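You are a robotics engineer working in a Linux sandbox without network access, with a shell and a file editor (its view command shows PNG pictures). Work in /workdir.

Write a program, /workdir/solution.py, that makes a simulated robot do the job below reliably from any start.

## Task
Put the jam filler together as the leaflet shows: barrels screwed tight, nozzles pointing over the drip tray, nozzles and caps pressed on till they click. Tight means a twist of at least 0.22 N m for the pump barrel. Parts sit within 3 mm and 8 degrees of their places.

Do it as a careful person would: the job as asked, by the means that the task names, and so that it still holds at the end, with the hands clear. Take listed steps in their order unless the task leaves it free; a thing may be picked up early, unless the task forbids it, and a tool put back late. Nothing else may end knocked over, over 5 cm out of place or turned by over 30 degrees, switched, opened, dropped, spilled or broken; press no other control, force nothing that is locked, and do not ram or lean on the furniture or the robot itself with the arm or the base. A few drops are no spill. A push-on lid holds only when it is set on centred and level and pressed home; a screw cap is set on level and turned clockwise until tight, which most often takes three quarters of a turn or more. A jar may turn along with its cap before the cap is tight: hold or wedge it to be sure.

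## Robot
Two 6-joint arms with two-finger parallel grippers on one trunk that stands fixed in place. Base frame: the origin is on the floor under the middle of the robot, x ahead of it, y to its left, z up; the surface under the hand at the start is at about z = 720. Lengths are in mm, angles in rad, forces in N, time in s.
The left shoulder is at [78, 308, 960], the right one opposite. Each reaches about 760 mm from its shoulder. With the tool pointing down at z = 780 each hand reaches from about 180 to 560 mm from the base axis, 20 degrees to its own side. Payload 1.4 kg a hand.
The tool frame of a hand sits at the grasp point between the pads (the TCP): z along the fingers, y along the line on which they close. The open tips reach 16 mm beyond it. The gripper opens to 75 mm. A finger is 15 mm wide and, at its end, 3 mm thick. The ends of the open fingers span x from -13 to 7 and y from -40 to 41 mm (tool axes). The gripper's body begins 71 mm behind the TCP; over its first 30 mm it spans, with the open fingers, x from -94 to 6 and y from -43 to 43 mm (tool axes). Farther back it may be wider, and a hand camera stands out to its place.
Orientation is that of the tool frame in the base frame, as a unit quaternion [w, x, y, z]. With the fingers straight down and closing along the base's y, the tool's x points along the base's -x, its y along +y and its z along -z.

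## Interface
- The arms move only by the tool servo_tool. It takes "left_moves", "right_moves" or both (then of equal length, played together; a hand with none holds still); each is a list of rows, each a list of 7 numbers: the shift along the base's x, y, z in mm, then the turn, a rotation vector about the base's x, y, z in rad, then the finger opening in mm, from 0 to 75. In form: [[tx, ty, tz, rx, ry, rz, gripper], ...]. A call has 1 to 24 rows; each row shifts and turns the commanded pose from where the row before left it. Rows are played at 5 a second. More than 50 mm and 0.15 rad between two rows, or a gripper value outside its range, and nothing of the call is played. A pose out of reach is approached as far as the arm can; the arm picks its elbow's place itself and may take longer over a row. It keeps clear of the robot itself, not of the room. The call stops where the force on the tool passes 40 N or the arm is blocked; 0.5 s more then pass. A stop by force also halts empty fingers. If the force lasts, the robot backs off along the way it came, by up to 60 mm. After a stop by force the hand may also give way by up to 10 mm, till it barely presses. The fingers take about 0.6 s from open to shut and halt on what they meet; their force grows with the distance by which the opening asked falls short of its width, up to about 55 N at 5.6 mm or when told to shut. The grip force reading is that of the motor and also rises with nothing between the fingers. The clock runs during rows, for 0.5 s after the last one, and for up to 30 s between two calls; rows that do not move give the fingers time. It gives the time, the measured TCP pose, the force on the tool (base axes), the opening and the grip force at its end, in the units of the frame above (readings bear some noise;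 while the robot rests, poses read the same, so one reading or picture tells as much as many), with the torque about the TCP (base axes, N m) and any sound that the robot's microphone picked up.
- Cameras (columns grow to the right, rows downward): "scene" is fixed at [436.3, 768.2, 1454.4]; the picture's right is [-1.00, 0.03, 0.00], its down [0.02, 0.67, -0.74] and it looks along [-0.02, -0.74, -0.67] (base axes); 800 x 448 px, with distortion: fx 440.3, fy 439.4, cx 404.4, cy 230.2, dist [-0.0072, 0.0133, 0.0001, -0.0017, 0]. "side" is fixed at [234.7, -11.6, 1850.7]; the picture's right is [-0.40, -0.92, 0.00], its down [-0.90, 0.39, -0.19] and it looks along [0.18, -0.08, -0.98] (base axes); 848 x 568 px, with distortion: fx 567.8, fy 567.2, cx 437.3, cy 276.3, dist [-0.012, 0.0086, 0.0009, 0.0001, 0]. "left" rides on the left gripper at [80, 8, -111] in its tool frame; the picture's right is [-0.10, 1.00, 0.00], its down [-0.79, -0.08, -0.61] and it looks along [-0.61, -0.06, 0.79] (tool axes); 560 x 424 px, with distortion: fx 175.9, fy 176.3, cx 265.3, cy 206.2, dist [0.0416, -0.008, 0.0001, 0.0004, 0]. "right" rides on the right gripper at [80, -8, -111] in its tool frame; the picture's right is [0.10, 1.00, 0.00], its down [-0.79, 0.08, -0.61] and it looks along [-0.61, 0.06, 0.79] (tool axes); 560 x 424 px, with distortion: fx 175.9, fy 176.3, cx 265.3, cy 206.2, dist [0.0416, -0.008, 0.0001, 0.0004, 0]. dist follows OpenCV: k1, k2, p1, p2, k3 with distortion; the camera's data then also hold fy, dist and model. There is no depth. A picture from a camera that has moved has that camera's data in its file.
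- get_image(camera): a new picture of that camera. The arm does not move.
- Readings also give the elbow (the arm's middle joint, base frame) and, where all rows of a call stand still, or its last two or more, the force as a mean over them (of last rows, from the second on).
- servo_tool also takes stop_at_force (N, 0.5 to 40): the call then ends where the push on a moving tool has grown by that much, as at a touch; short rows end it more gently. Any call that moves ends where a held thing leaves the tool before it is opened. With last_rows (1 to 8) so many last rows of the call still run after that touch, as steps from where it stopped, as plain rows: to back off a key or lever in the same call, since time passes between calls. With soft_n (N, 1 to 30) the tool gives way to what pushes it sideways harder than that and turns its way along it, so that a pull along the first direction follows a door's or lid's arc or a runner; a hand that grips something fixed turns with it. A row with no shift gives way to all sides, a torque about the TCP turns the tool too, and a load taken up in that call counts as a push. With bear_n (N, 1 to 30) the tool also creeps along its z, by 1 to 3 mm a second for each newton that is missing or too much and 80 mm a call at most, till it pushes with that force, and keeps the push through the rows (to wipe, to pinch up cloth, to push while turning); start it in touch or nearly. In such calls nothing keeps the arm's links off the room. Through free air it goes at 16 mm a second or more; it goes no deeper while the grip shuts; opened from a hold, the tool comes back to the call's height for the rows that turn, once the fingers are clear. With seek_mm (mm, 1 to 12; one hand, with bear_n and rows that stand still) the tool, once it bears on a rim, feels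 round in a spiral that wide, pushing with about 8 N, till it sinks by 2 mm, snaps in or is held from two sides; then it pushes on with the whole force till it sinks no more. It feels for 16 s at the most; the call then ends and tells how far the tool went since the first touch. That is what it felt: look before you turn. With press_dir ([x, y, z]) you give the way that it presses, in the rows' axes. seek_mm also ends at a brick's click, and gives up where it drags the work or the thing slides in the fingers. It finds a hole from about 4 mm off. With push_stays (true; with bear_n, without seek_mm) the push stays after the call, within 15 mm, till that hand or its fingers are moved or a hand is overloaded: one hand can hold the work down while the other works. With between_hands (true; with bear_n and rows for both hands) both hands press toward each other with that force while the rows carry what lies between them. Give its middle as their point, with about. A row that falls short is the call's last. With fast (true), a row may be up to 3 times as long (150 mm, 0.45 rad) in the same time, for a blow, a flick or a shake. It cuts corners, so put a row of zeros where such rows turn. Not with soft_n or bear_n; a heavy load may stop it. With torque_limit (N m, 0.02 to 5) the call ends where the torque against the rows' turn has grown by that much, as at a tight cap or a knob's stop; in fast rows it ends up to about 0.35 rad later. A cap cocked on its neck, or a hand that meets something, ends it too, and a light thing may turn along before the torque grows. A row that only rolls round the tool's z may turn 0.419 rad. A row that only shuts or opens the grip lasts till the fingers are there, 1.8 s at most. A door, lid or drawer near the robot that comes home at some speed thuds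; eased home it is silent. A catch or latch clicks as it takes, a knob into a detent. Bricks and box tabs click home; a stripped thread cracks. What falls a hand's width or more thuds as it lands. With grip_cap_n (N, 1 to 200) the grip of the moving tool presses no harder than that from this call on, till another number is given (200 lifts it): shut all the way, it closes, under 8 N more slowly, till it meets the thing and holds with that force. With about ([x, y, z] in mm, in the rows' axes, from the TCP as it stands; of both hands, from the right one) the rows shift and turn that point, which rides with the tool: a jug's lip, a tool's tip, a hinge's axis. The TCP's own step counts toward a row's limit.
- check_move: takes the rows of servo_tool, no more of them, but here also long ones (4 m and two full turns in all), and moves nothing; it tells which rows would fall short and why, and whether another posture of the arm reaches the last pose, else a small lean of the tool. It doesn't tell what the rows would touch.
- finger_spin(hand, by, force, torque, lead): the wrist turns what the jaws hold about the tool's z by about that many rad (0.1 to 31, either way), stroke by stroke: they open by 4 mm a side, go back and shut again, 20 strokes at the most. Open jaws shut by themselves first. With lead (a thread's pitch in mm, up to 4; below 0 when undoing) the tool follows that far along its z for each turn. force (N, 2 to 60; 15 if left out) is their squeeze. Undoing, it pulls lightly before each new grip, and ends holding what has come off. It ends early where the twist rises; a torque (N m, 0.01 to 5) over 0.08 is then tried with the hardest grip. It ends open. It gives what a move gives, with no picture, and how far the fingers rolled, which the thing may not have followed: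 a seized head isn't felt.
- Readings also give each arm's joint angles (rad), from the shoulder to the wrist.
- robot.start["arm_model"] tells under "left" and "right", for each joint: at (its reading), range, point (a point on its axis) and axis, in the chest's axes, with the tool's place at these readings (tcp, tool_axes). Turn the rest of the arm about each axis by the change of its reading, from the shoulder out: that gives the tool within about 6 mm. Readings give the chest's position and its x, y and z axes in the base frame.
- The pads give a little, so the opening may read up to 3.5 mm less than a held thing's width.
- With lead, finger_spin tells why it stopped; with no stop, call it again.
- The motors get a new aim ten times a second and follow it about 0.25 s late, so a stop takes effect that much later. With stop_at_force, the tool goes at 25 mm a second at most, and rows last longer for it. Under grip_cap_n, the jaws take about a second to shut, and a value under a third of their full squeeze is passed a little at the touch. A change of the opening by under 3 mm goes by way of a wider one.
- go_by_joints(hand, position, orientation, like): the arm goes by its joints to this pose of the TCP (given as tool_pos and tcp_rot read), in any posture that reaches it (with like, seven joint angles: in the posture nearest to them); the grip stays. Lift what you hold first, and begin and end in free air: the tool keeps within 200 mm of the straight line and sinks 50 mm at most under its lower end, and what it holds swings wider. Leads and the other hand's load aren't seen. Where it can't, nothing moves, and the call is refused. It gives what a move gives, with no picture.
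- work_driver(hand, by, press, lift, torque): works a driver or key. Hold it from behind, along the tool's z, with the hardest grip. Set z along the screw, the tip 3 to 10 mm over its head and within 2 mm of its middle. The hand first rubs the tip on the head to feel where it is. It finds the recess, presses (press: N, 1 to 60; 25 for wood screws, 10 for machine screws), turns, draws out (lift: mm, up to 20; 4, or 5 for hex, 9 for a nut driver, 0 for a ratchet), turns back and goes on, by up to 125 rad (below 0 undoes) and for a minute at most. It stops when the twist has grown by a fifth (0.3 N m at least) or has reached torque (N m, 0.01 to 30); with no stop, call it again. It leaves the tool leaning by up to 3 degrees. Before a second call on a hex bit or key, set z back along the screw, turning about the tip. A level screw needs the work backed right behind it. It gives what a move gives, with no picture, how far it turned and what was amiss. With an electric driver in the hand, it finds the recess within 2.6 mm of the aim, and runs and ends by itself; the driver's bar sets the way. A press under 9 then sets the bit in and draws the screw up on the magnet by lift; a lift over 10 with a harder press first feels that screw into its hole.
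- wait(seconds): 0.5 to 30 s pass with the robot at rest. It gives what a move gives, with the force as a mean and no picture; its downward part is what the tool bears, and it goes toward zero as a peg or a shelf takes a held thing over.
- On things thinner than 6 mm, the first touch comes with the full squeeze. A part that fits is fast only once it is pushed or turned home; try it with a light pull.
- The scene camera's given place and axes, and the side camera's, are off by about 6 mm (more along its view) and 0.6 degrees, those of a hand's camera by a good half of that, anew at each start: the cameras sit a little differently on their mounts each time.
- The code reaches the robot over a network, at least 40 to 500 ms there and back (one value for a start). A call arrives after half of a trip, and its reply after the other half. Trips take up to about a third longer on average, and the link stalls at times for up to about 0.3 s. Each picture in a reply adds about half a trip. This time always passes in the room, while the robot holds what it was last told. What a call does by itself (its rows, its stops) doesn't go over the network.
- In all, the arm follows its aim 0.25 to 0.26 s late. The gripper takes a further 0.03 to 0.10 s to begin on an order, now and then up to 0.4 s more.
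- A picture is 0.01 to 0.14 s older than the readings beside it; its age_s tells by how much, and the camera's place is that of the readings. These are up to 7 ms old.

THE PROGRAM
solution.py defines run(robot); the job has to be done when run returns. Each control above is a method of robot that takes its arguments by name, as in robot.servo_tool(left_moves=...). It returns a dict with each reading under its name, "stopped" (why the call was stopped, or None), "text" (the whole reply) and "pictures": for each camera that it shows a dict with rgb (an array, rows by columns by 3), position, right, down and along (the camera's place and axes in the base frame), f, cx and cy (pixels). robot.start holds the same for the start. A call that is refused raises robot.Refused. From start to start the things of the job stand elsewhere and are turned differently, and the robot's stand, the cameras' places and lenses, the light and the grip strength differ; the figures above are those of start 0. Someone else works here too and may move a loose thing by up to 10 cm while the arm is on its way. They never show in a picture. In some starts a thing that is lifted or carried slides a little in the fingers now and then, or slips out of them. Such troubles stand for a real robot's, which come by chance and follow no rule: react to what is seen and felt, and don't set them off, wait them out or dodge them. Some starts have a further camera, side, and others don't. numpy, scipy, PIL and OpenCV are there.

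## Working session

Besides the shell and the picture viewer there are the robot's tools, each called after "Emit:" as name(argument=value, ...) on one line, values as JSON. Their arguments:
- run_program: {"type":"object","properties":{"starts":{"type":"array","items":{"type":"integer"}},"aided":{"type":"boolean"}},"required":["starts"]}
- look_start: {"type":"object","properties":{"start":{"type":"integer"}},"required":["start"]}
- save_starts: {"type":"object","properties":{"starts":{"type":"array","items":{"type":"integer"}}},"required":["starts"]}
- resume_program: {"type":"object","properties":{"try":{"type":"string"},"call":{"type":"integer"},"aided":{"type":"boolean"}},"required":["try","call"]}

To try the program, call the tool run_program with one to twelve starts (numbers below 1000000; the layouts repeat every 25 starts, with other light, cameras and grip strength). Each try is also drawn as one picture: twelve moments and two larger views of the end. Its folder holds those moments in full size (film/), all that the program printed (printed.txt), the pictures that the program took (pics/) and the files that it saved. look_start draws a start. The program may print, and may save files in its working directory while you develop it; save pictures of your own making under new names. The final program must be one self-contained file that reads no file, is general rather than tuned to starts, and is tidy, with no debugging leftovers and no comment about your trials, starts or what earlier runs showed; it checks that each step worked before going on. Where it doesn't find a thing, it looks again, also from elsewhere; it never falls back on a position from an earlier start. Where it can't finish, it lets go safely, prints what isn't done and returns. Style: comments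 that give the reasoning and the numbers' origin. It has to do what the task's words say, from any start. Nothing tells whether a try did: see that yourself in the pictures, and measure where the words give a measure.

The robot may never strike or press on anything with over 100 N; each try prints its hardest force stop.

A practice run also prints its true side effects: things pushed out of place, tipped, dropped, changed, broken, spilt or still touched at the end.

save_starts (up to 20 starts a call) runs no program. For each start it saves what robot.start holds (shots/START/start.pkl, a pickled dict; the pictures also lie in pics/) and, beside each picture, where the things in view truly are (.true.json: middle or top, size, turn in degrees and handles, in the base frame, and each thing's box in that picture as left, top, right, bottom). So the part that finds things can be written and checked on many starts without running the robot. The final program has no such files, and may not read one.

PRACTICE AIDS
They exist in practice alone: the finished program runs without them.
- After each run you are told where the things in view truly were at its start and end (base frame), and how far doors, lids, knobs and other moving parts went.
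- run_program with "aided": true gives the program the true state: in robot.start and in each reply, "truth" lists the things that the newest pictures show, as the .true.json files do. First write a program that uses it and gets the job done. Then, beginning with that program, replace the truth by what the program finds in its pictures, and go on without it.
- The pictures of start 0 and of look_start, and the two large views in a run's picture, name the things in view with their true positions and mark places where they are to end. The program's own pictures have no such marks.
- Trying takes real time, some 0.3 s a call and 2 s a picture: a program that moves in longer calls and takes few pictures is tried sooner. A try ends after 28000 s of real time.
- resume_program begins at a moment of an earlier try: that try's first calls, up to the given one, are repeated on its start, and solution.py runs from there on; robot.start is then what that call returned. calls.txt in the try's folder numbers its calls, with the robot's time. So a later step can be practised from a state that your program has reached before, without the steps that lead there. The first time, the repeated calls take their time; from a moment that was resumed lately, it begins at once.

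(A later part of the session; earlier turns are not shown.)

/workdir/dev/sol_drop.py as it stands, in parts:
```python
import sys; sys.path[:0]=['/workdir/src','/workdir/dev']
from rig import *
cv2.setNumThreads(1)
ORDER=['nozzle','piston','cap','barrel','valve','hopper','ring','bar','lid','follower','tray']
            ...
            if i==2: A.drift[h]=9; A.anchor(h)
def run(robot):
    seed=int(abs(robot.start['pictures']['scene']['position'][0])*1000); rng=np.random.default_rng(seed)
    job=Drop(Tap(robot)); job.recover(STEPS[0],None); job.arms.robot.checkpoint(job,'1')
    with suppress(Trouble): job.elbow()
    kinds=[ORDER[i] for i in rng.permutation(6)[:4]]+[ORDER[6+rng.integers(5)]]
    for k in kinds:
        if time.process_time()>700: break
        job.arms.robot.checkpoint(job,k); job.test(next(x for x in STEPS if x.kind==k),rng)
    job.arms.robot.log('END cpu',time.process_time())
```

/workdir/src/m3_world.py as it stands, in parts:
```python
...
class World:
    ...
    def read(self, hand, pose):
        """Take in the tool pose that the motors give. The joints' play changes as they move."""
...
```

```bash
cd /workdir; python - <<'E'
s=open('dev/sol_drop.py').read()
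i=s.index('def run(robot)')
open('dev/droptest.py','w').write(s[s.index('from rig'):i])
open('dev/sol_drop.py','w').write("import sys; sys.path[:0]=['/workdir/src','/workdir/dev']\nfrom droptest import *\n"+s[i:])
E
cp dev/sol_drop.py solution.py; cat solution.py | head -5; cat src/m7_sight.py
```

```text
import sys; sys.path[:0]=['/workdir/src','/workdir/dev']
from droptest import *
def run(robot):
    seed=int(abs(robot.start['pictures']['scene']['position'][0])*1000); rng=np.random.default_rng(seed)
    job=Drop(Tap(robot)); job.recover(STEPS[0],None); job.arms.robot.checkpoint(job,'1')
from m6_arms import *  #DEV


# --------------------------------------------------------------------------
# Keeping track of things
# --------------------------------------------------------------------------

# What the leaflet lists, with base and rack; the most telling first, since known things hide and rule out others.
COUNT = {"base": 1, "lid": 1, "follower": 1, "rack": 1, "ring": 2, "piston": 2, "valve": 2,
         "bar": 1, "tray": 1, "cap": 2, "barrel": 2, "hopper": 1, "nozzle": 2}
LANDMARKS = list(COUNT)[:7]                     # these show well enough in the scene camera alone
RACKED = [("hopper", shift(0, 0, 8))] + [("nozzle", shift(*at, 10)) for at in NOZZLE_HOLDERS]
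WORKPLACE = (380.0, 680.0, -250.0, 300.0)       # where both arms could work on the base

# Tool poses (x, y, z, heading, tilt) from which a hand's camera overlooks the near and the far part of the table.
VANTAGES = {"left": ((340, 330, 960, 0, -0.1), (440, 400, 925, 0.35, 0.15), (610, 340, 920, 0, 0.5),
                     (590, 110, 920, -0.35, 0.55), (430, 110, 925, -0.3, 0.15)),
            "right": ((340, -280, 960, 0, -0.1), (430, -110, 935, 0.35, 0.15), (590, -120, 930, 0.3, 0.55),
                      (430, -340, 930, -0.3, 0.1))}
STANDING = np.array([1, 1, 0.3, 0.003, 0.003, 0.02])    # how well the pose of a thing on the table is known
SEATED = np.array([1, 1, 2, 0.02, 0.02, 0.03])          # that of a part just let go in its place
FALLEN = np.array([3, 3, 3, 0.08, 0.08, 0.08])          # and that of one that lies any way


class Sight:
    def __init__(self, arms):
        self.arms, self.world = arms, arms.world
        self.base = None
        self.queried = set()        # the loose things that have once been taken for moved
        self.seen = {}  #DEV
        for hand in HANDS:
            self.find_mount(hand, arms.robot.start["pictures"][hand])

    def find_mount(self, hand, picture):
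        """A hand's camera may sit too far off its nominal place for the fingers' edges to be matched at once."""
        world = self.world
        view = world.new_view(hand, picture)
        gripper = [part for part in view.robot if part.holder == hand]
        shifts = cube(13, 1)
        score = sum(edge_scores(world, [view], part, -shifts @ world.tool(hand)[:3, :3].T) for part in gripper)
        slot = world.arm_slot[hand][MOUNT][:3]
        world.errors[hand][MOUNT][:3], world.cov[slot, slot] = shifts[score.argmax()], 1.2 ** 2
        world.correct(np.zeros(len(world.cov)), view)
        world.fit(view, gripper)
        self.arms.robot.log("   mount", hand, shifts[score.argmax()], world.errors[hand][MOUNT][:3])  #DEV

    def tell(self, part):  #DEV
        return "part %.0f/%.2f filler %.2f/%.0f L%d" % (*self.seen.get(part, (0, 0)), *agreement(self.seen, self.world.family(self.base)), self.world.level)  #DEV

    def known(self, kind):
        return [t for t in self.world.things if t.kind == kind]

    def missing(self):
        return [kind for kind in COUNT if len(self.known(kind)) < COUNT[kind]]

    def loose(self):
        return [t for t in self.world.things if t.kind in COUNT and t.kind not in FIXTURES
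                and not t.fitted and t.holder not in HANDS]

    # ---- the whole table

    def search(self, views, kinds, least, spread):
        """Look for the missing things of these kinds, and enter those that score more than least.
        Everything is matched against the base, so that has to be beyond doubt."""
        world = self.world
        for kind in kinds:
            wanted = COUNT[kind] - len(self.known(kind))
            area = WORKPLACE if kind == "base" else REACHABLE
            for score, pose in candidates(world, views, kind, area, wanted) if wanted else ():
                thing = Thing(kind, pose)
                if kind in self.missing() and not overlaps(world, thing): self.arms.robot.log(f"   find {kind} {score:.2f}", pose[:2, 3], self.arms.robot.true(kind, pose))  #DEV
                if score > (0.42 if kind == "base" else least) and kind in self.missing() and not overlaps(world, thing):
                    world.put(thing, None, pose, STANDING * (spread, spread, 1, 1, 1, 2))
                    if kind == "rack":
                        for name, place in RACKED:
                            if name in self.missing():
                                world.put(Thing(name, None), thing, place, [0.7, 0.7, 0.5, 0.01, 0.01, 0.03])
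                    for view in views:
                        world.fit(view, world.family(thing))

    def trace(self, views, fixture):
        """Base and rack stand loose too. Find one anew, with all that it carries, if it isn't where it was."""
        world, family = self.world, self.world.family(fixture)
        here = edge_scores(world, views, fixture)[0]
        self.arms.robot.log(f"   trace {fixture.kind} {here:.2f}")  #DEV
        if here < 0.45:
            world.things = [t for t in world.things if t not in family]
            rough = by_edges(world, views, fixture.kind, around(fixture.pose, 120), 4,
                             turn(2, yaw_of(fixture.pose) + np.radians(range(-15, 16, 3))))
            world.things += family
            old, best = fixture.pose, (here + 0.05, fixture.pose)
            for pose, _ in rough:
                fixture.pose = pose
                best = max(best, refine(world, views, fixture, 9), key=lambda b: b[0])
            fixture.pose = best[1]
            self.arms.robot.log(f"   traced {fixture.kind} {best[0]:.2f}", between(old, best[1]))  #DEV
            if fixture.pose is not old:
                world.put(fixture, None, fixture.pose, STANDING * (3, 3, 1, 1, 1, 1))
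                for view in views:
                    world.fit(view, family)

    def evidence(self, views, thing):
        """How much of a thing the views should show (in 4 px of edge), and how well they do, from 0 to 1."""
        world = self.world
        edges = [world.edges(view, [thing]) for view in views]
        due, steel = sum(e.weight.sum() for e in edges), sum(e.weight @ (e.paint == STEEL) for e in edges)
        if thing.kind == "valve" and thing.holder is not None:
            # Down in its neck a valve shows only the top of its knob; higher up it would cover the rim.
            knob, rim = (colour_votes(world, views, GREEN, apply(world.pose(thing), circle(r, z, 12)))
                         for r, z in ((3.5, 20), (14.5, 21.5)))
            self.arms.robot.log("   valve", knob.mean().round(2), np.sort(rim)[-3:].mean().round(2))  #DEV
            return due, knob.mean() - np.sort(rim)[-3:].mean()
        # Steel mirrors what is round it, so its outline is a third fainter than a painted one.
        faint = 1 - 0.33 * STEEL_WORTH * steel / (due - (1 - STEEL_WORTH) * steel + 1e-6)
        return due, edge_scores(world, views, thing)[0] * (due + 6) / (due + 1e-6) / faint

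    def weed(self, views):
        """Forget what the views don't show where it was."""
        for fixture in self.known("base") + self.known("rack"):
            self.trace(views, fixture)
        for thing in self.loose():
            due, score = self.evidence(views, thing)
            if score < 0.42: self.arms.robot.log(f"   weak {thing.kind} {due:.0f}/{score:.2f}", self.arms.robot.true(thing.kind, self.world.pose(thing)))  #DEV
            if due > 8 and score < 0.33:
                self.world.forget(thing)

    def revise(self, views, sockets):
        """Look for what is missing: first in the sockets (kind, fixture and pose on it) that it may have dropped into."""
        world = self.world
        self.weed(views)
        for kind, fixture, pose in sockets + [(kind, rack, pose) for rack in self.known("rack") for kind, pose in RACKED]:
            thing = Thing(kind, pose, fixture)
            if kind in self.missing() and not any(norm((world.pose(t) - world.pose(thing))[:3, 3]) < 15 for t in self.known(kind)):
                self.enter(views, thing, SEATED)
        self.search(views, FIXTURES, 0.4, 5)
        for kind in COUNT:
            while kind in self.missing() and kind not in FIXTURES and self.hunt(views, kind):
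                pass

    def enter(self, views, thing, spread):
        """Enter a thing into the model if, once fitted, the views bear it out."""
        world, lost = self.world, dict(self.world.lost)
        world.put(thing, thing.holder, thing.pose, spread)
        for view in views:
            world.fit(view, [thing])
        due, score = self.evidence(views, thing)
        self.arms.robot.log(f"   enter {thing.kind} {due:.0f}/{score:.2f} lean {np.degrees(lean_of(world.pose(thing))):.0f}", apply(world.pose(thing), thing.shape.ball[0]), self.arms.robot.true(thing.kind, self.world.pose(thing)))  #DEV
        if due < 8 or score < 0.42:
            world.forget(thing)
            world.lost = lost
        return thing in world.things

    def hunt(self, views, kind):
        """Go and look closely at the likeliest places for a missing thing. Returns whether it is found."""
        world, shape = self.world, SHAPES[kind]
        self.arms.robot.keep(world, views, kind)  #DEV
        found = suspects(world, views, kind)
        self.arms.robot.log("   suspects", kind, [p.round().tolist() for p in found[:5]])  #DEV
        for core in found[:4]:
            # The fingers stay over the height that the thing would have if it stood.
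            point = core + UP * max(shape.corners[:, 2].max() - shape.core[2] - 25, 10)
            for hand, way in close_ups(world, point):
                self.overlook(views, hand, way)
            near = best_views(world, views, core, 3)
            standing = [f for f in candidates(world, near, kind, around(shift(core), 20), 1) if not overlaps(world, Thing(kind, f[1]))]
            score, pose = any_way_up(world, near, kind, core)
            self.arms.robot.keep(world, views, kind, core)  #DEV
            self.arms.robot.log(f"   close {kind} fallen {score:.2f} standing", [round(float(s), 2) for s, _ in standing[:1]])  #DEV
            # With more ways to turn, a fallen pose always fits a little better.
            if standing and standing[0][0] > score - 0.06:
                thing, spread = Thing(kind, standing[0][1]), STANDING * (3, 3, 1, 1, 1, 2)
            else:
                thing, spread = Thing(kind, pose), FALLEN
            if score > 0.25 and self.enter(near, thing, spread):
                return True
        return False

    def vantages(self, near):
        poses = [(hand, shift(v[:3]) @ tool(*v[3:])) for hand in HANDS for v in VANTAGES[hand]]
        if near is not None:
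            poses.sort(key=lambda p: norm(p[1][:2, 3] + (20, 0) - near[:2]))
            poses = sorted(poses[:3], key=lambda p: p[0]) + sorted(poses[3:], key=lambda p: p[0])
        return poses

    def overlook(self, views, hand, pose):
        """Add a picture from there to the views."""
        self.arms.travel(hand, pose)
        view = self.arms.picture(hand)
        if self.world.take_in(view, anew=True) or self.base:
            self.world.keep_view(view)
            views.append(view)
        self.arms.robot.log("   vantage", hand, pose[:3, 3], self.world.level, views[-1] is view)  #DEV

    def survey(self, near, sockets):
        """Look the table over, with the scene camera and then from each vantage. If the trouble was near some
        point, the three nearest come first and may do."""
        arms, world = self.arms, self.world
        for hand in HANDS:
            arms.park(hand)
        views = [arms.picture("scene")]
        try:
            if self.base:
                world.take_in(views[0])
            else:
                self.search(views, LANDMARKS, 0.3, 25)
            for i, (hand, pose) in enumerate(self.vantages(near)):
                self.overlook(views, hand, overhead(world, hand, pose, world.load(hand)))
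                if near is not None and i == 2:
                    self.revise(views, sockets)
                    if not self.missing():
                        return
            if not self.base:
                self.take_stock(views)
            if self.base:
                self.revise(views, sockets)
        finally:
            for view in views:
                world.drop_slot(view)

    def take_stock(self, views):
        """At first everything stands upright on the table. What was found in the scene camera alone is checked."""
        self.weed(views)
        self.search(views, COUNT, 0.4, 5)
        if self.known("base"):
            self.base = self.known("base")[0]
            self.world.things.append(Thing("room", self.base.pose))
        self.world.lost.clear()

    # ---- close by

    def look(self, camera):
        """Take a picture in. Returns it, and for each thing how much outline is due and the share found."""
        world, view = self.world, self.arms.picture(camera)
        held = view.hand and self.world.load(camera)
        seen = world.take_in(view)
        if seen is None: self.arms.robot.log("   no match", camera)  #DEV
        if seen is None:
            seen = world.fit(view, [held]) if held else {}
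        if held and seen[held][1] < 0.7:
            self.reseat(view, seen, held)
        if view.slot is not None:
            world.drop_slot(view)
        self.seen = seen  #DEV
        return view, seen

    def try_pose(self, view, seen, thing, pose, spread, pivot=None):
        """Try another pose in its holder for a thing, and keep it if it fits the picture clearly better."""
        world, (was_due, was_found) = self.world, seen.get(thing, (0, 0))
        before = world.snapshot()
        old = thing.pose  #DEV
        thing.pose = pose
        world.doubt(thing, spread, pivot)
        due, found = world.fit(view, [thing])[thing]
        if found > max(0.5, was_found + 0.1) and due > 0.7 * was_due:
            self.arms.robot.log(f"   {'SLID' if pivot is not None else 'SHIFTED'} {thing.kind} {was_due:.0f}/{was_found:.2f}>{due:.0f}/{found:.2f}", between(old, thing.pose) * (1, 1, 1, 57, 57, 57), self.arms.robot.true(thing.kind, world.pose(thing)))  #DEV
            seen[thing] = due, found
        else:
            world.restore(before, view)

    def reseat(self, view, seen, part):
        """Find a held part anew if it has slid in the fingers: along the pads, or about the line they close on."""
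        world, old = self.world, part.pose
        steps = np.arange(-8, 9) * 1.5
        slides = grid(steps, steps).reshape(-1, 3)[:, (0, 2, 1)]
        offsets = slides @ world.tool(part.holder)[:3, :3].T
        best = edge_scores(world, [view], part)[0] + 0.04, old
        for pitch in np.radians(range(-24, 25, 6)):
            part.pose = shift(FINGERTIPS) @ turn(1, pitch) @ shift(-FINGERTIPS) @ old
            score = edge_scores(world, [view], part, offsets) - 0.003 * norm(slides) - 0.1 * abs(pitch)
            best = max(best, (score.max(), shift(slides[score.argmax()]) @ part.pose), key=lambda b: b[0])
        part.pose = old
        if best[1] is not old:
            self.try_pose(view, seen, part, best[1], [2, 0.4, 2, 0.01, 0.06, 0.01], FINGERTIPS)

    def touched(self, held=None):
        """After a touch the base, which stands loose, may have slid, and so may a part in the fingers."""
        self.world.doubt(self.base, [0.7, 0.7, 0, 0, 0, 0.005])
        if held:
            self.world.doubt(held, [0.7, 0.2, 0.7, 0.01, 0.03, 0.01], FINGERTIPS)

    def confirm(self, hand, part):
        """Make sure, as far as it shows, that a loose part is where the hand is about to take it."""
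        world = self.world
        world.doubt(part, STANDING * (1, 1, 0, 0, 0, 0.5))
        view, seen = self.look(hand)
        score, pose = refine(world, [view], part, 24)
        if score > edge_scores(world, [view], part)[0] + 0.08 or doubtful(seen, [part], 0.6, 8):
            self.try_pose(view, seen, part, inv(world.pose(part.holder)) @ pose, STANDING * (3, 3, 1, 1, 1, 2))
        if agreement(seen, [part])[0] < 0.5: self.arms.robot.log("  LOW", part.kind, self.tell(part), f"refined {score:.2f}", between(world.pose(part), pose)[:2], self.arms.robot.true(part.kind, pose))  #DEV
        if not seen or doubtful(seen, [part], 0.42, 8):
            if part.holder is None:
                world.forget(part)
            raise Trouble(f"the {part.kind} isn't where it was")
        return view, seen

    def check_table(self, view, seen):
        """Make sure that nothing loose in the picture has been moved, since it might now be in the way."""
        for thing in self.loose():
            if thing not in self.queried and doubtful(seen, [thing], 0.25, 10):
                score = refine(self.world, [view], thing, 9)[0]
                self.arms.robot.log("   gone?", view.hand, thing.kind, "%.0f/%.2f" % seen[thing], f"{score:.2f}", self.arms.robot.true(thing.kind, self.world.pose(thing)))  #DEV
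                if score < 0.28:
                    self.queried.add(thing)
                    raise Trouble(f"the {thing.kind} isn't where it was")

    def check_hold(self, hand, part):
        """See how the part sits in the fingers. Returns what was seen."""
        self.world.doubt(part, [0.2, 0.05, 0.2, 0.002, 0.01, 0.002], FINGERTIPS)
        seen = self.look(hand)[1]
        if agreement(seen, [part])[0] < 0.5: self.arms.robot.log("  LOW held", part.kind, self.tell(part), self.arms.robot.true(part.kind, self.world.pose(part)))  #DEV
        return seen

    def check_filler(self, seen):
        """Make sure that the filler is where it is thought to be."""
        if agreement(seen, self.world.family(self.base))[0] < 0.35:
            raise Trouble("the filler isn't where it was")
```

```bash
cd /workdir; cat src/m8_job.py
```

```text
from m7_sight import *  #DEV


# --------------------------------------------------------------------------
# The job
# --------------------------------------------------------------------------

# A step of the leaflet: the part, its place on the base, and the heights of its foot over the table
# when it sits, when it first meets what it goes into, and when it is let go.
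Step = namedtuple("Step", "kind at seat entry free")
STEPS = ([Step("tray", (-89.0, 0.0), 11, 17, 12)]
         + [Step("nozzle", at, 46, 59, 46) for at in NOZZLE_SOCKETS]
         + [Step("valve", at, 44.5, 66, 57) for at in NECKS]     # lower down the fingers would wedge in the neck
         + [Step("ring", at, 44.5, 66, 46.5) for at in NECKS]
         + [Step("barrel", at, 61.5, 66, 61.5) for at in NECKS]  # so far on top of the thread
         + [Step("piston", at, 66.5, 122.5, 69) for at in NECKS]
         + [Step("bar", (0.0, 0.0), 141.3, 164.5, 142)]
         + [Step("cap", at, 149.5, 164.5, 149.5) for at in NECKS]
         + [Step("hopper", HOPPER_SOCKET, 44.5, 64, 46), Step("follower", HOPPER_SOCKET, 90.5, 162.5, 98),
            Step("lid", HOPPER_SOCKET, 155.5, 162.5, 155.5)])
CLICKS = ("nozzle", "cap")
SCREWED_HOME, PITCH = 52.5, 3.0     # the height of a tight barrel's foot, and how far it sinks in a turn
ROD_TIP = (0.0, 0.0, 98.0)
DOWNWARD = [0, 0, -1]
FULL_GRIP = 200
ATTEMPTS = 8


class BadHold(Trouble):
    """The part should be put down and taken anew."""


class Job:
    def __init__(self, robot):
        self.arms = Arms(robot)
        self.world, self.sight = self.arms.world, Sight(self.arms)
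        self.fitted = {}                # step: the part that sits there
        self.tried = {step: [] for step in STEPS}       # step: the plans made for it so far
        self.hand = self.grip = None    # the hand at work, and how it holds its part

    # ---- where things belong

    def seated(self, kind, at=None):
        return [part for step, part in self.fitted.items() if step.kind == kind and at in (None, step.at)]

    def place(self, step, height):
        """The part's pose in the base's frame with its foot at this height. Pistons and hopper have play,
        so what goes onto them is aimed at them as they stand."""
        if step.kind in ("bar", "cap"):
            tips = [apply(p.pose, ROD_TIP) for p in self.seated("piston", step.at if step.kind == "cap" else None)]
            along = tips[0] - tips[-1]
            return shift(*np.mean(tips, 0)[:2], height) @ turn(2, np.arctan2(along[1], along[0]))
        if step.kind in ("follower", "lid"):
            hopper = self.seated("hopper")[0].pose
            return shift(*apply(hopper, (0, 0, height - hopper[2, 3]))[:2], height)
        return shift(*step.at, height) @ turn(2, np.pi / 2 if step.kind == "tray" else 0)

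    def goal(self, step, height):
        return self.world.pose(self.sight.base) @ self.place(step, height)

    def on_base(self, part):
        return inv(self.world.pose(self.sight.base)) @ self.world.pose(part)

    def sits(self, step, part):
        """Whether the part is in its place: by the task's 3 mm and 8 degrees, and 1 mm for what the cameras miss."""
        pose, place = self.on_base(part), self.place(step, step.seat)
        skew = 0 if part.kind in ROUND else np.abs(wrap(yaw_of(place @ twins(part.kind)) - yaw_of(pose))).min()
        return norm((pose - place)[:3, 3]) < 4 and max(lean_of(pose), skew) < np.radians(8)

    def report(self, tag, step, part):  #DEV
        T = self.on_base(part); d = between(self.place(step, T[2, 3]), T); r = self.arms.reply; h = part.holder  #DEV
        self.arms.robot.log(f"  {tag} t{r['time_s']:.0f} off{d[:2]} z{T[2, 3]:.1f} lean{np.degrees(T[:2, 2])}" + ("" if part.kind in ROUND else f" yaw{np.degrees(wrap(2 * d[5]) / 2):.1f}"), self.sight.tell(part), f"F{r[h + '_ft_force']} w{r[h + '_width']}" if h in HANDS else "", r.get("heard", ""), "|", self.arms.robot.true(part.kind, self.world.pose(part)))  #DEV

    # ---- taking up and putting down

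    def take(self, part, plan):
        arms, world, hand, grip = self.arms, self.world, plan.hand, plan.grip

        def above(height):
            pose = world.pose(part)     # a finger has to go in by the hopper's mouth, however that lies
            return shift(height * (pose[:3, 2] if part.kind == "hopper" else UP)) @ pose @ plan.take @ grip.pose

        self.hand, self.grip = hand, grip
        arms.travel(hand, above(50), grip.opening)
        self.sight.check_table(*self.sight.confirm(hand, part))
        self.sight.check_table(*self.sight.look("scene"))
        arms.go(hand, above(30))
        trim = arms.home_in(hand, above(16), [FINGERTIPS], 3)
        self.sight.confirm(hand, part)
        arms.home_in(hand, above(0), [FINGERTIPS], 1.6, trim)
        arms.stay(hand, opening=0, grip_cap_n=FULL_GRIP)
        # The pads give, so the opening reads up to 3.5 mm less than the part's width.
        if not max(grip.width - 4, 0.8) < world.width[hand] < grip.width + 3:
            arms.stay(hand, opening=grip.opening)
            raise Trouble(f"the {part.kind} wasn't gripped as meant")
        # The pads have centred the part and turned it parallel to themselves; the rest of its pose is as it was.
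        meant, found = inv(grip.pose), inv(world.tool(hand)) @ world.pose(part) @ plan.take
        held, stand, gripped = apply(grip.pose, FINGERTIPS), (part.holder, part.pose), world.tool(hand)
        pivot = apply(found, held) * (1, 0, 1)
        pose = turn(1, between(meant, found)[4]) @ meant
        world.put(part, hand, shift(pivot - apply(pose, held)) @ pose, np.zeros(6))
        world.doubt(part, [1, 0.4, 1, 0.02, 0.03, 0.02], pivot)
        arms.rise(hand, 45)
        seen = self.sight.check_hold(hand, part)
        rack = stand[0]
        if rack: arms.robot.log("   out of rack", arms.force(hand), "%.2f/%.0f" % agreement(seen, world.family(rack)), between(meant, part.pose) * (1, 1, 1, 57, 57, 57))  #DEV
        # The rack stands loose. If it comes along, the hand bears some 5 N more and the picture doesn't match.
        if rack and (arms.force(hand)[2] < -4.5 and agreement(seen, world.family(rack))[0] < 0.5
                     or doubtful(seen, world.family(rack), 0.3, 30)):
            arms.lower(hand, gripped)
            if world.tool(hand)[2, 3] < gripped[2, 3] + 5:      # else the part stands on the rim, so it was out
                arms.rest(hand)
                arms.stay(hand, opening=grip.opening)
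                world.put(part, *stand, SEATED)
                world.doubt(rack, STANDING * (4, 4, 0, 0, 0, 2))
                raise Trouble(f"the {part.kind} doesn't come out of the rack")
            arms.rise(hand, 45)

    def way_to_hold(self, part, pose, rise):
        """Which twin of the part in hand is best set down at this pose, as it is held; None if none can be."""
        held = Grip(inv(part.pose), *self.grip[1:])
        cost, twin = Site(self.world, self.hand, part, pose, rise, [held], slack=4).best(0, held.release)
        return twin if np.isfinite(cost) else None

    def spot_for(self, part, wish):
        """Where to put the part in hand down: at the pose wished for; else upright; else as it is turned now."""
        world = self.world
        upright = [] if part.kind == "nozzle" else [turn(2, yaw_of(world.pose(part)))]
        for pose in wish + [p for turned in upright + [world.pose(part)] for p in stops(world, part, self.hand, turned, 12)]:
            twin = self.way_to_hold(part, shift(0, 0, 3) @ pose, 35)
            if twin is not None:
                return pose @ twin
        raise Trouble(f"there is no room to put the {part.kind} down")

    def put_down(self, part, *wish):
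        """Put the part in hand on the table."""
        arms, world, hand, spot = self.arms, self.world, self.hand, self.spot_for(part, list(wish))

        def above(height):
            return shift(0, 0, height) @ spot @ inv(part.pose)

        arms.travel(hand, above(40))
        self.sight.check_hold(hand, part)
        trim = arms.home_in(hand, above(10), [part.pose[:3, 3]], 4)
        arms.lower(hand, above(-3), trim)
        arms.rest(hand)
        self.report("put down", STEPS[0], part)  #DEV
        arms.stay(hand, opening=self.grip.release)
        pose = world.pose(part)
        if lean_of(spot) < 0.01:
            world.put(part, None, on_table(*pose[:2, 3], yaw_of(pose)), STANDING * (2, 2, 1, 1, 1, 2))
        else:
            world.put(part, None, pose, FALLEN)
        arms.rise(hand, 45)
        self.sight.confirm(hand, part)

    # ---- setting in

    @staticmethod
    def passage(step):
        """The lowest height at which the arm has to be free with the part, and how far up from there."""
        return step.free + 2, max(step.entry + 20 - step.free, 35)

    def bring(self, step, part):
        """Carry the part over its place. Returns which of its twins is to be set in."""
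        lowest, rise = self.passage(step)
        twin = self.way_to_hold(part, self.goal(step, lowest), rise)
        if twin is None:
            raise BadHold(f"the {part.kind} can't be set in as it is held")
        self.arms.travel(self.hand, self.goal(step, step.entry + 22) @ twin @ inv(part.pose))
        self.sight.check_filler(self.sight.check_hold(self.hand, part))
        self.report("brought", step, part)  #DEV
        return twin

    def line_up(self, step, part, aim):
        """Bring the part just over the rim. All fits have about a millimetre of play, so the aim has to be
        better than that. Returns the command's trim."""
        arms, hand = self.arms, self.hand
        ends = [(-60.0, 0, 0), (60.0, 0, 0)] if step.kind == "bar" else [(0.0, 0, 0)]
        arms.line(hand, aim(step.entry + 16), pace=8)
        arms.anchor(hand)
        trim = arms.home_in(hand, aim(step.entry + 8), apply(part.pose, ends), 4)
        self.sight.check_filler(self.sight.check_hold(hand, part))
        trim = arms.home_in(hand, aim(step.entry + 4), apply(part.pose, ends), 1.5, trim)
        self.sight.check_hold(hand, part)
        self.report("by hand", step, part)  #DEV
        return arms.home_in(hand, aim(step.entry + 4), apply(part.pose, ends), 0.7, trim)

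    def insert(self, step, part, twin):
        """Get the part past the rim and down. If it catches, feel round for the hole; failing that,
        back off and aim anew."""
        arms, world, hand, clicks = self.arms, self.world, self.hand, self.arms.clicks

        def aim(height):
            return self.goal(step, height) @ twin @ inv(part.pose)

        def foot():
            return self.on_base(part)[2, 3]

        def caught():
            # A rim that holds the part up bends the arm, which reads as 2 mm of way, or as 5 for the hopper.
            return foot() > step.entry - 3.5 or (step.kind not in CLICKS and foot() > step.free + 8
                                                 and arms.force(hand)[2] > BORNE)

        for attempt in range(4):
            trim = self.line_up(step, part, aim)
            self.report("aimed", step, part)  #DEV
            arms.lower(hand, aim(max(step.entry - 7, step.free - 2)), trim)
            self.report("pushed", step, part)  #DEV
            # Feeling round ends with a push, which drives the fingers that hold a valve into the neck,
            # and tips the hopper in them.
            if caught() and step.kind not in ("valve", "hopper"):
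                arms.stay(hand, 3, bear_n=4, seek_mm=4, press_dir=DOWNWARD)
                trim = np.zeros(6)
                self.report("sought", step, part)  #DEV
            if not caught() and step.kind in CLICKS:
                for force in (14, 20, 28):
                    if arms.clicks == clicks:
                        arms.stay(hand, 8, bear_n=force, press_dir=DOWNWARD)
                        self.report(f"pressed {force}", step, part)  #DEV
            elif foot() < step.free - 4:
                arms.line(hand, shift(0, 0, step.free - foot()) @ world.tool(hand))
            elif not caught():
                arms.lower(hand, aim(step.free), trim)
                self.report("lowered", step, part)  #DEV
            # The hand is to rest where it is, or it would spring aside as it opens.
            arms.rest(hand)
            self.sight.touched(part)
            if step.kind in CLICKS and arms.clicks > clicks:
                return
            self.sight.check_hold(hand, part)
            self.report("rested", step, part)  #DEV
            # What needs no click drops the last of the way by itself, so less will do after a failure.
            allowed = min(3 * (1 if step.kind in CLICKS else attempt + 1), (step.entry - step.free) / 2)
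            if foot() < step.free + allowed and norm((self.on_base(part) - self.place(step, foot()))[:2, 3]) < 4:
                return
            for piston in self.seated("piston") if step.kind in ("bar", "cap") else ():
                world.doubt(piston, [0.5, 0.5, 0, 0.01, 0.01, 0])
        raise BadHold(f"the {part.kind} doesn't go in")

    def leave(self, step, part, twin):
        """Let the part go, and see that it sits."""
        arms, world, hand = self.arms, self.world, self.hand
        arms.stay(hand, opening=self.grip.release)
        world.put(part, self.sight.base, self.place(step, step.seat) @ twin, SEATED)
        part.fitted = True
        self.sight.touched()
        try:
            for _ in range(2):
                arms.rise(hand, 40)
                view, seen = self.sight.look(hand)
                due, score = self.sight.evidence([view], part)
                self.report(f"left {due:.0f}/{score:.2f}", step, part)  #DEV
                matches = score > 0.33 or part.kind != "valve" and agreement(seen, [part])[0] > 0.6
                if due > 8 and matches and self.sits(step, part):
                    self.fitted[step] = part
                    return
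            raise Trouble(f"the {part.kind} doesn't sit in its place")
        except Trouble:
            world.forget(part)
            raise

    def fetch(self, step):
        """Get a part for this step into a hand, held so that it can be set in; that may take up to three legs."""
        world = self.world
        lowest, rise = self.passage(step)
        for _ in range(4):
            loose = [t for t in self.sight.loose() if t.kind == step.kind]
            if not loose:
                raise Trouble(f"the {step.kind} isn't to be seen")
            plans = [(plan_for(world, t, self.goal(step, lowest), rise, self.tried[step]), t) for t in loose]
            plan, part = min(plans, key=lambda p: p[0].cost)
            if not plan.hand:
                break
            self.arms.robot.log(f"### {STEPS.index(step)} {step.kind} {plan.hand} tilt {np.degrees(plan.grip.tilt):.0f} cost {plan.cost:.1f} at", world.pose(part)[:3, 3], f"lean {np.degrees(lean_of(world.pose(part))):.0f}", "" if plan.stop is None else f"STOP {plan.stop[:3, 3]} lean {np.degrees(lean_of(plan.stop)):.0f}")  #DEV
            self.tried[step].append(plan)
            self.take(part, plan)
            if plan.stop is None:
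                return part
            self.put_down(part, plan.stop)
        raise Trouble(f"there is no way to get the {step.kind} to its place")

    def fit_part(self, step):
        part = self.held() or self.fetch(step)
        twin = self.bring(step, part)
        self.insert(step, part, twin)
        self.leave(step, part, twin)

    def held(self):
        return self.hand and self.world.load(self.hand)

    # ---- screwing

    def tighten(self, step):
        """Turn the barrel down, stroke by stroke. The arms reach it only leaning, so the whole hand swings
        round its axis. It is tight when it is down and two strokes running end early: one by the twist,
        the other by that too or by the pads slipping off."""
        arms, world, part = self.arms, self.world, self.fitted[step]
        plans = [(stroke_plan(world, hand, part, self.goal(step, SCREWED_HOME)), hand) for hand in HANDS]
        (_, grip, first, last), hand = max(plans, key=lambda p: p[0][0] + 0.3 * (p[1] == self.hand))
        if grip is None:
            raise Trouble("there is no room to turn the barrel")
        self.arms.robot.log(f"### screw {hand} tilt {np.degrees(grip.tilt):.0f} from {np.degrees(first):.0f} to {np.degrees(last):.0f}")  #DEV

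        def at(heading):
            # 2 mm deeper in the pads than for carrying, lest its corners wedge it out at their edge
            return self.goal(step, part.pose[2, 3]) @ turn(2, heading) @ shift(2, 0, 0) @ grip.pose

        def heading():
            return yaw_of(inv(self.goal(step, 0)) @ world.tool(hand) @ inv(grip.pose))

        def swing(to, sink=0.0, **options):
            angles = np.linspace(heading(), to, int(abs(to - heading()) / 0.12) + 2)[1:]
            return arms.play(hand, [arms.aim_for(hand, shift(0, 0, -sink) @ at(a)) for a in angles], **options)

        def stroke(start, end):
            arms.line(hand, at(heading()))
            if swing(start):
                raise Trouble("the hand met something beside the barrel")
            arms.anchor(hand)
            self.sight.touched()
            self.sight.check_filler(self.sight.look(hand)[1])
            arms.go(hand, at(start))
            # The pads slip at about 0.4 N m under 22 N, which spares the thread and doesn't turn the base along.
            arms.stay(hand, 3, opening=0, grip_cap_n=22)
            if world.width[hand] < grip.width / 2:
                world.forget(self.fitted.pop(step))
                raise Trouble("the barrel isn't where it was")
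            if not grip.width - 4 < world.width[hand] < grip.width + 3:
                raise Trouble("the barrel wasn't gripped as meant")
            # Till the thread has taken, the hand presses down lightly; it would else drift up and lift the barrel off.
            sink = (at(start) - world.tool(hand))[2, 3] + 4 if part.pose[2, 3] > SCREWED_HOME + 5 else 0
            stopped = swing(end, sink, torque_limit=0.26)
            self.report(f"stroke {np.degrees(start - heading()):.0f} M{arms.reply[hand + '_torque'][2]} {(stopped or '')[30:70]}", step, part)  #DEV
            sunk = min(PITCH * (start - heading()) / (2 * np.pi), max(part.pose[2, 3] - SCREWED_HOME, 0))
            part.pose = shift(0, 0, -sunk) @ part.pose
            world.doubt(part, [0, 0, 0.6, 0, 0, 0])
            arms.stay(hand, opening=grip.opening)
            return stopped

        self.hand, self.grip = hand, grip
        # Over the barrel the tool leans a little more, since the readings are far off with the arm at full stretch.
        leaning = shift(FINGERTIPS) @ turn(1, -0.25) @ shift(-FINGERTIPS)
        arms.travel(hand, shift(0, 0, 45) @ at((first + last) / 2) @ leaning, grip.opening)
        self.sight.check_filler(self.sight.look(hand)[1])
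        arms.go(hand, at((first + last) / 2), pace=10)
        stops = []
        for _ in range(int(30 / (first - last)) + 4):       # the thread has three turns; allow for half as much again
            stopped = stroke(first, last)
            stops = stops + [stopped] if stopped else []
            if len(stops) < 2 or not any("torque" in stop for stop in stops):
                continue
            if part.pose[2, 3] < SCREWED_HOME + 4:
                arms.rise(hand, 45)
                self.sight.look(hand)
                self.report("tight", step, part)  #DEV
                return
            stroke(last, first)     # it binds too early, so it has caught askew: turn it back
            stops = []
        raise Trouble("the barrel doesn't get tight")

    # ---- the whole

    def get_clear(self):
        """Take the hand up from whatever it was doing. A part that doesn't come along is let go."""
        arms, world, hand, part = self.arms, self.world, self.hand, self.held()
        arms.rest(hand)
        if part:
            goal = world.pose_at(hand, within_reach(world, hand, shift(0, 0, 60) @ world.tool(hand), 0.02))
            if not arms.line(hand, goal, stop_at_force=TOUCH):
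                return
            world.forget(part)
        if not arms.opening[hand]:
            arms.stay(hand, opening=min(world.width[hand] + 9, 75))
        arms.rise(hand, 45)

    def recover(self, step, trouble):
        """Get the hand clear, and see how things stand now. A part that has slipped may have dropped home."""
        near = self.world.tool(self.hand)[:3, 3] if self.hand else None
        if self.hand:
            self.get_clear()
        vacant = [s for s in STEPS if s.kind == step.kind and s not in self.fitted and self.sight.base]
        self.sight.survey(near, [(s.kind, self.sight.base, self.place(s, s.seat)) for s in vacant])
        for other in vacant:
            for part in self.sight.loose():
                if part.kind == other.kind and self.sits(other, part):
                    self.world.hand_over(part, self.sight.base)
                    self.fitted[other], part.fitted = part, True
        if isinstance(trouble, BadHold) and self.held() and step.kind != "nozzle":      # a nozzle can't stand
            self.put_down(self.held())

    def carry_out(self, step):
        """Do a step, with a new look round after each failure. Returns whether it is done."""
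        trouble = None
        for _ in range(ATTEMPTS):
            try:
                if trouble or not self.sight.base:
                    self.recover(step, trouble)
                if not self.sight.base:
                    raise Trouble("the filler's base isn't to be seen")
                if step not in self.fitted:
                    self.fit_part(step)
                if step.kind == "barrel":
                    self.tighten(step)
                return True
            except Trouble as error:
                self.arms.robot.trouble(error, step.kind)  #DEV
                print(f"{step.kind}: {error}")
                trouble = error
        return False

    def withdraw(self):
        """Put down what is still held, and take both hands clear."""
        if self.hand:
            with suppress(Trouble):
                self.get_clear()
            with suppress(Trouble):
                if self.held():
                    self.put_down(self.held())
        for hand in HANDS:
            with suppress(Trouble):
                self.arms.park(hand)

    def run(self):
        for i, step in enumerate(STEPS):
            self.arms.robot.checkpoint(self, f"{i}")  #DEV
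            if not self.carry_out(step):
                print("Not done:", ", ".join(s.kind for s in STEPS[i:]))
                break
        self.withdraw()
```

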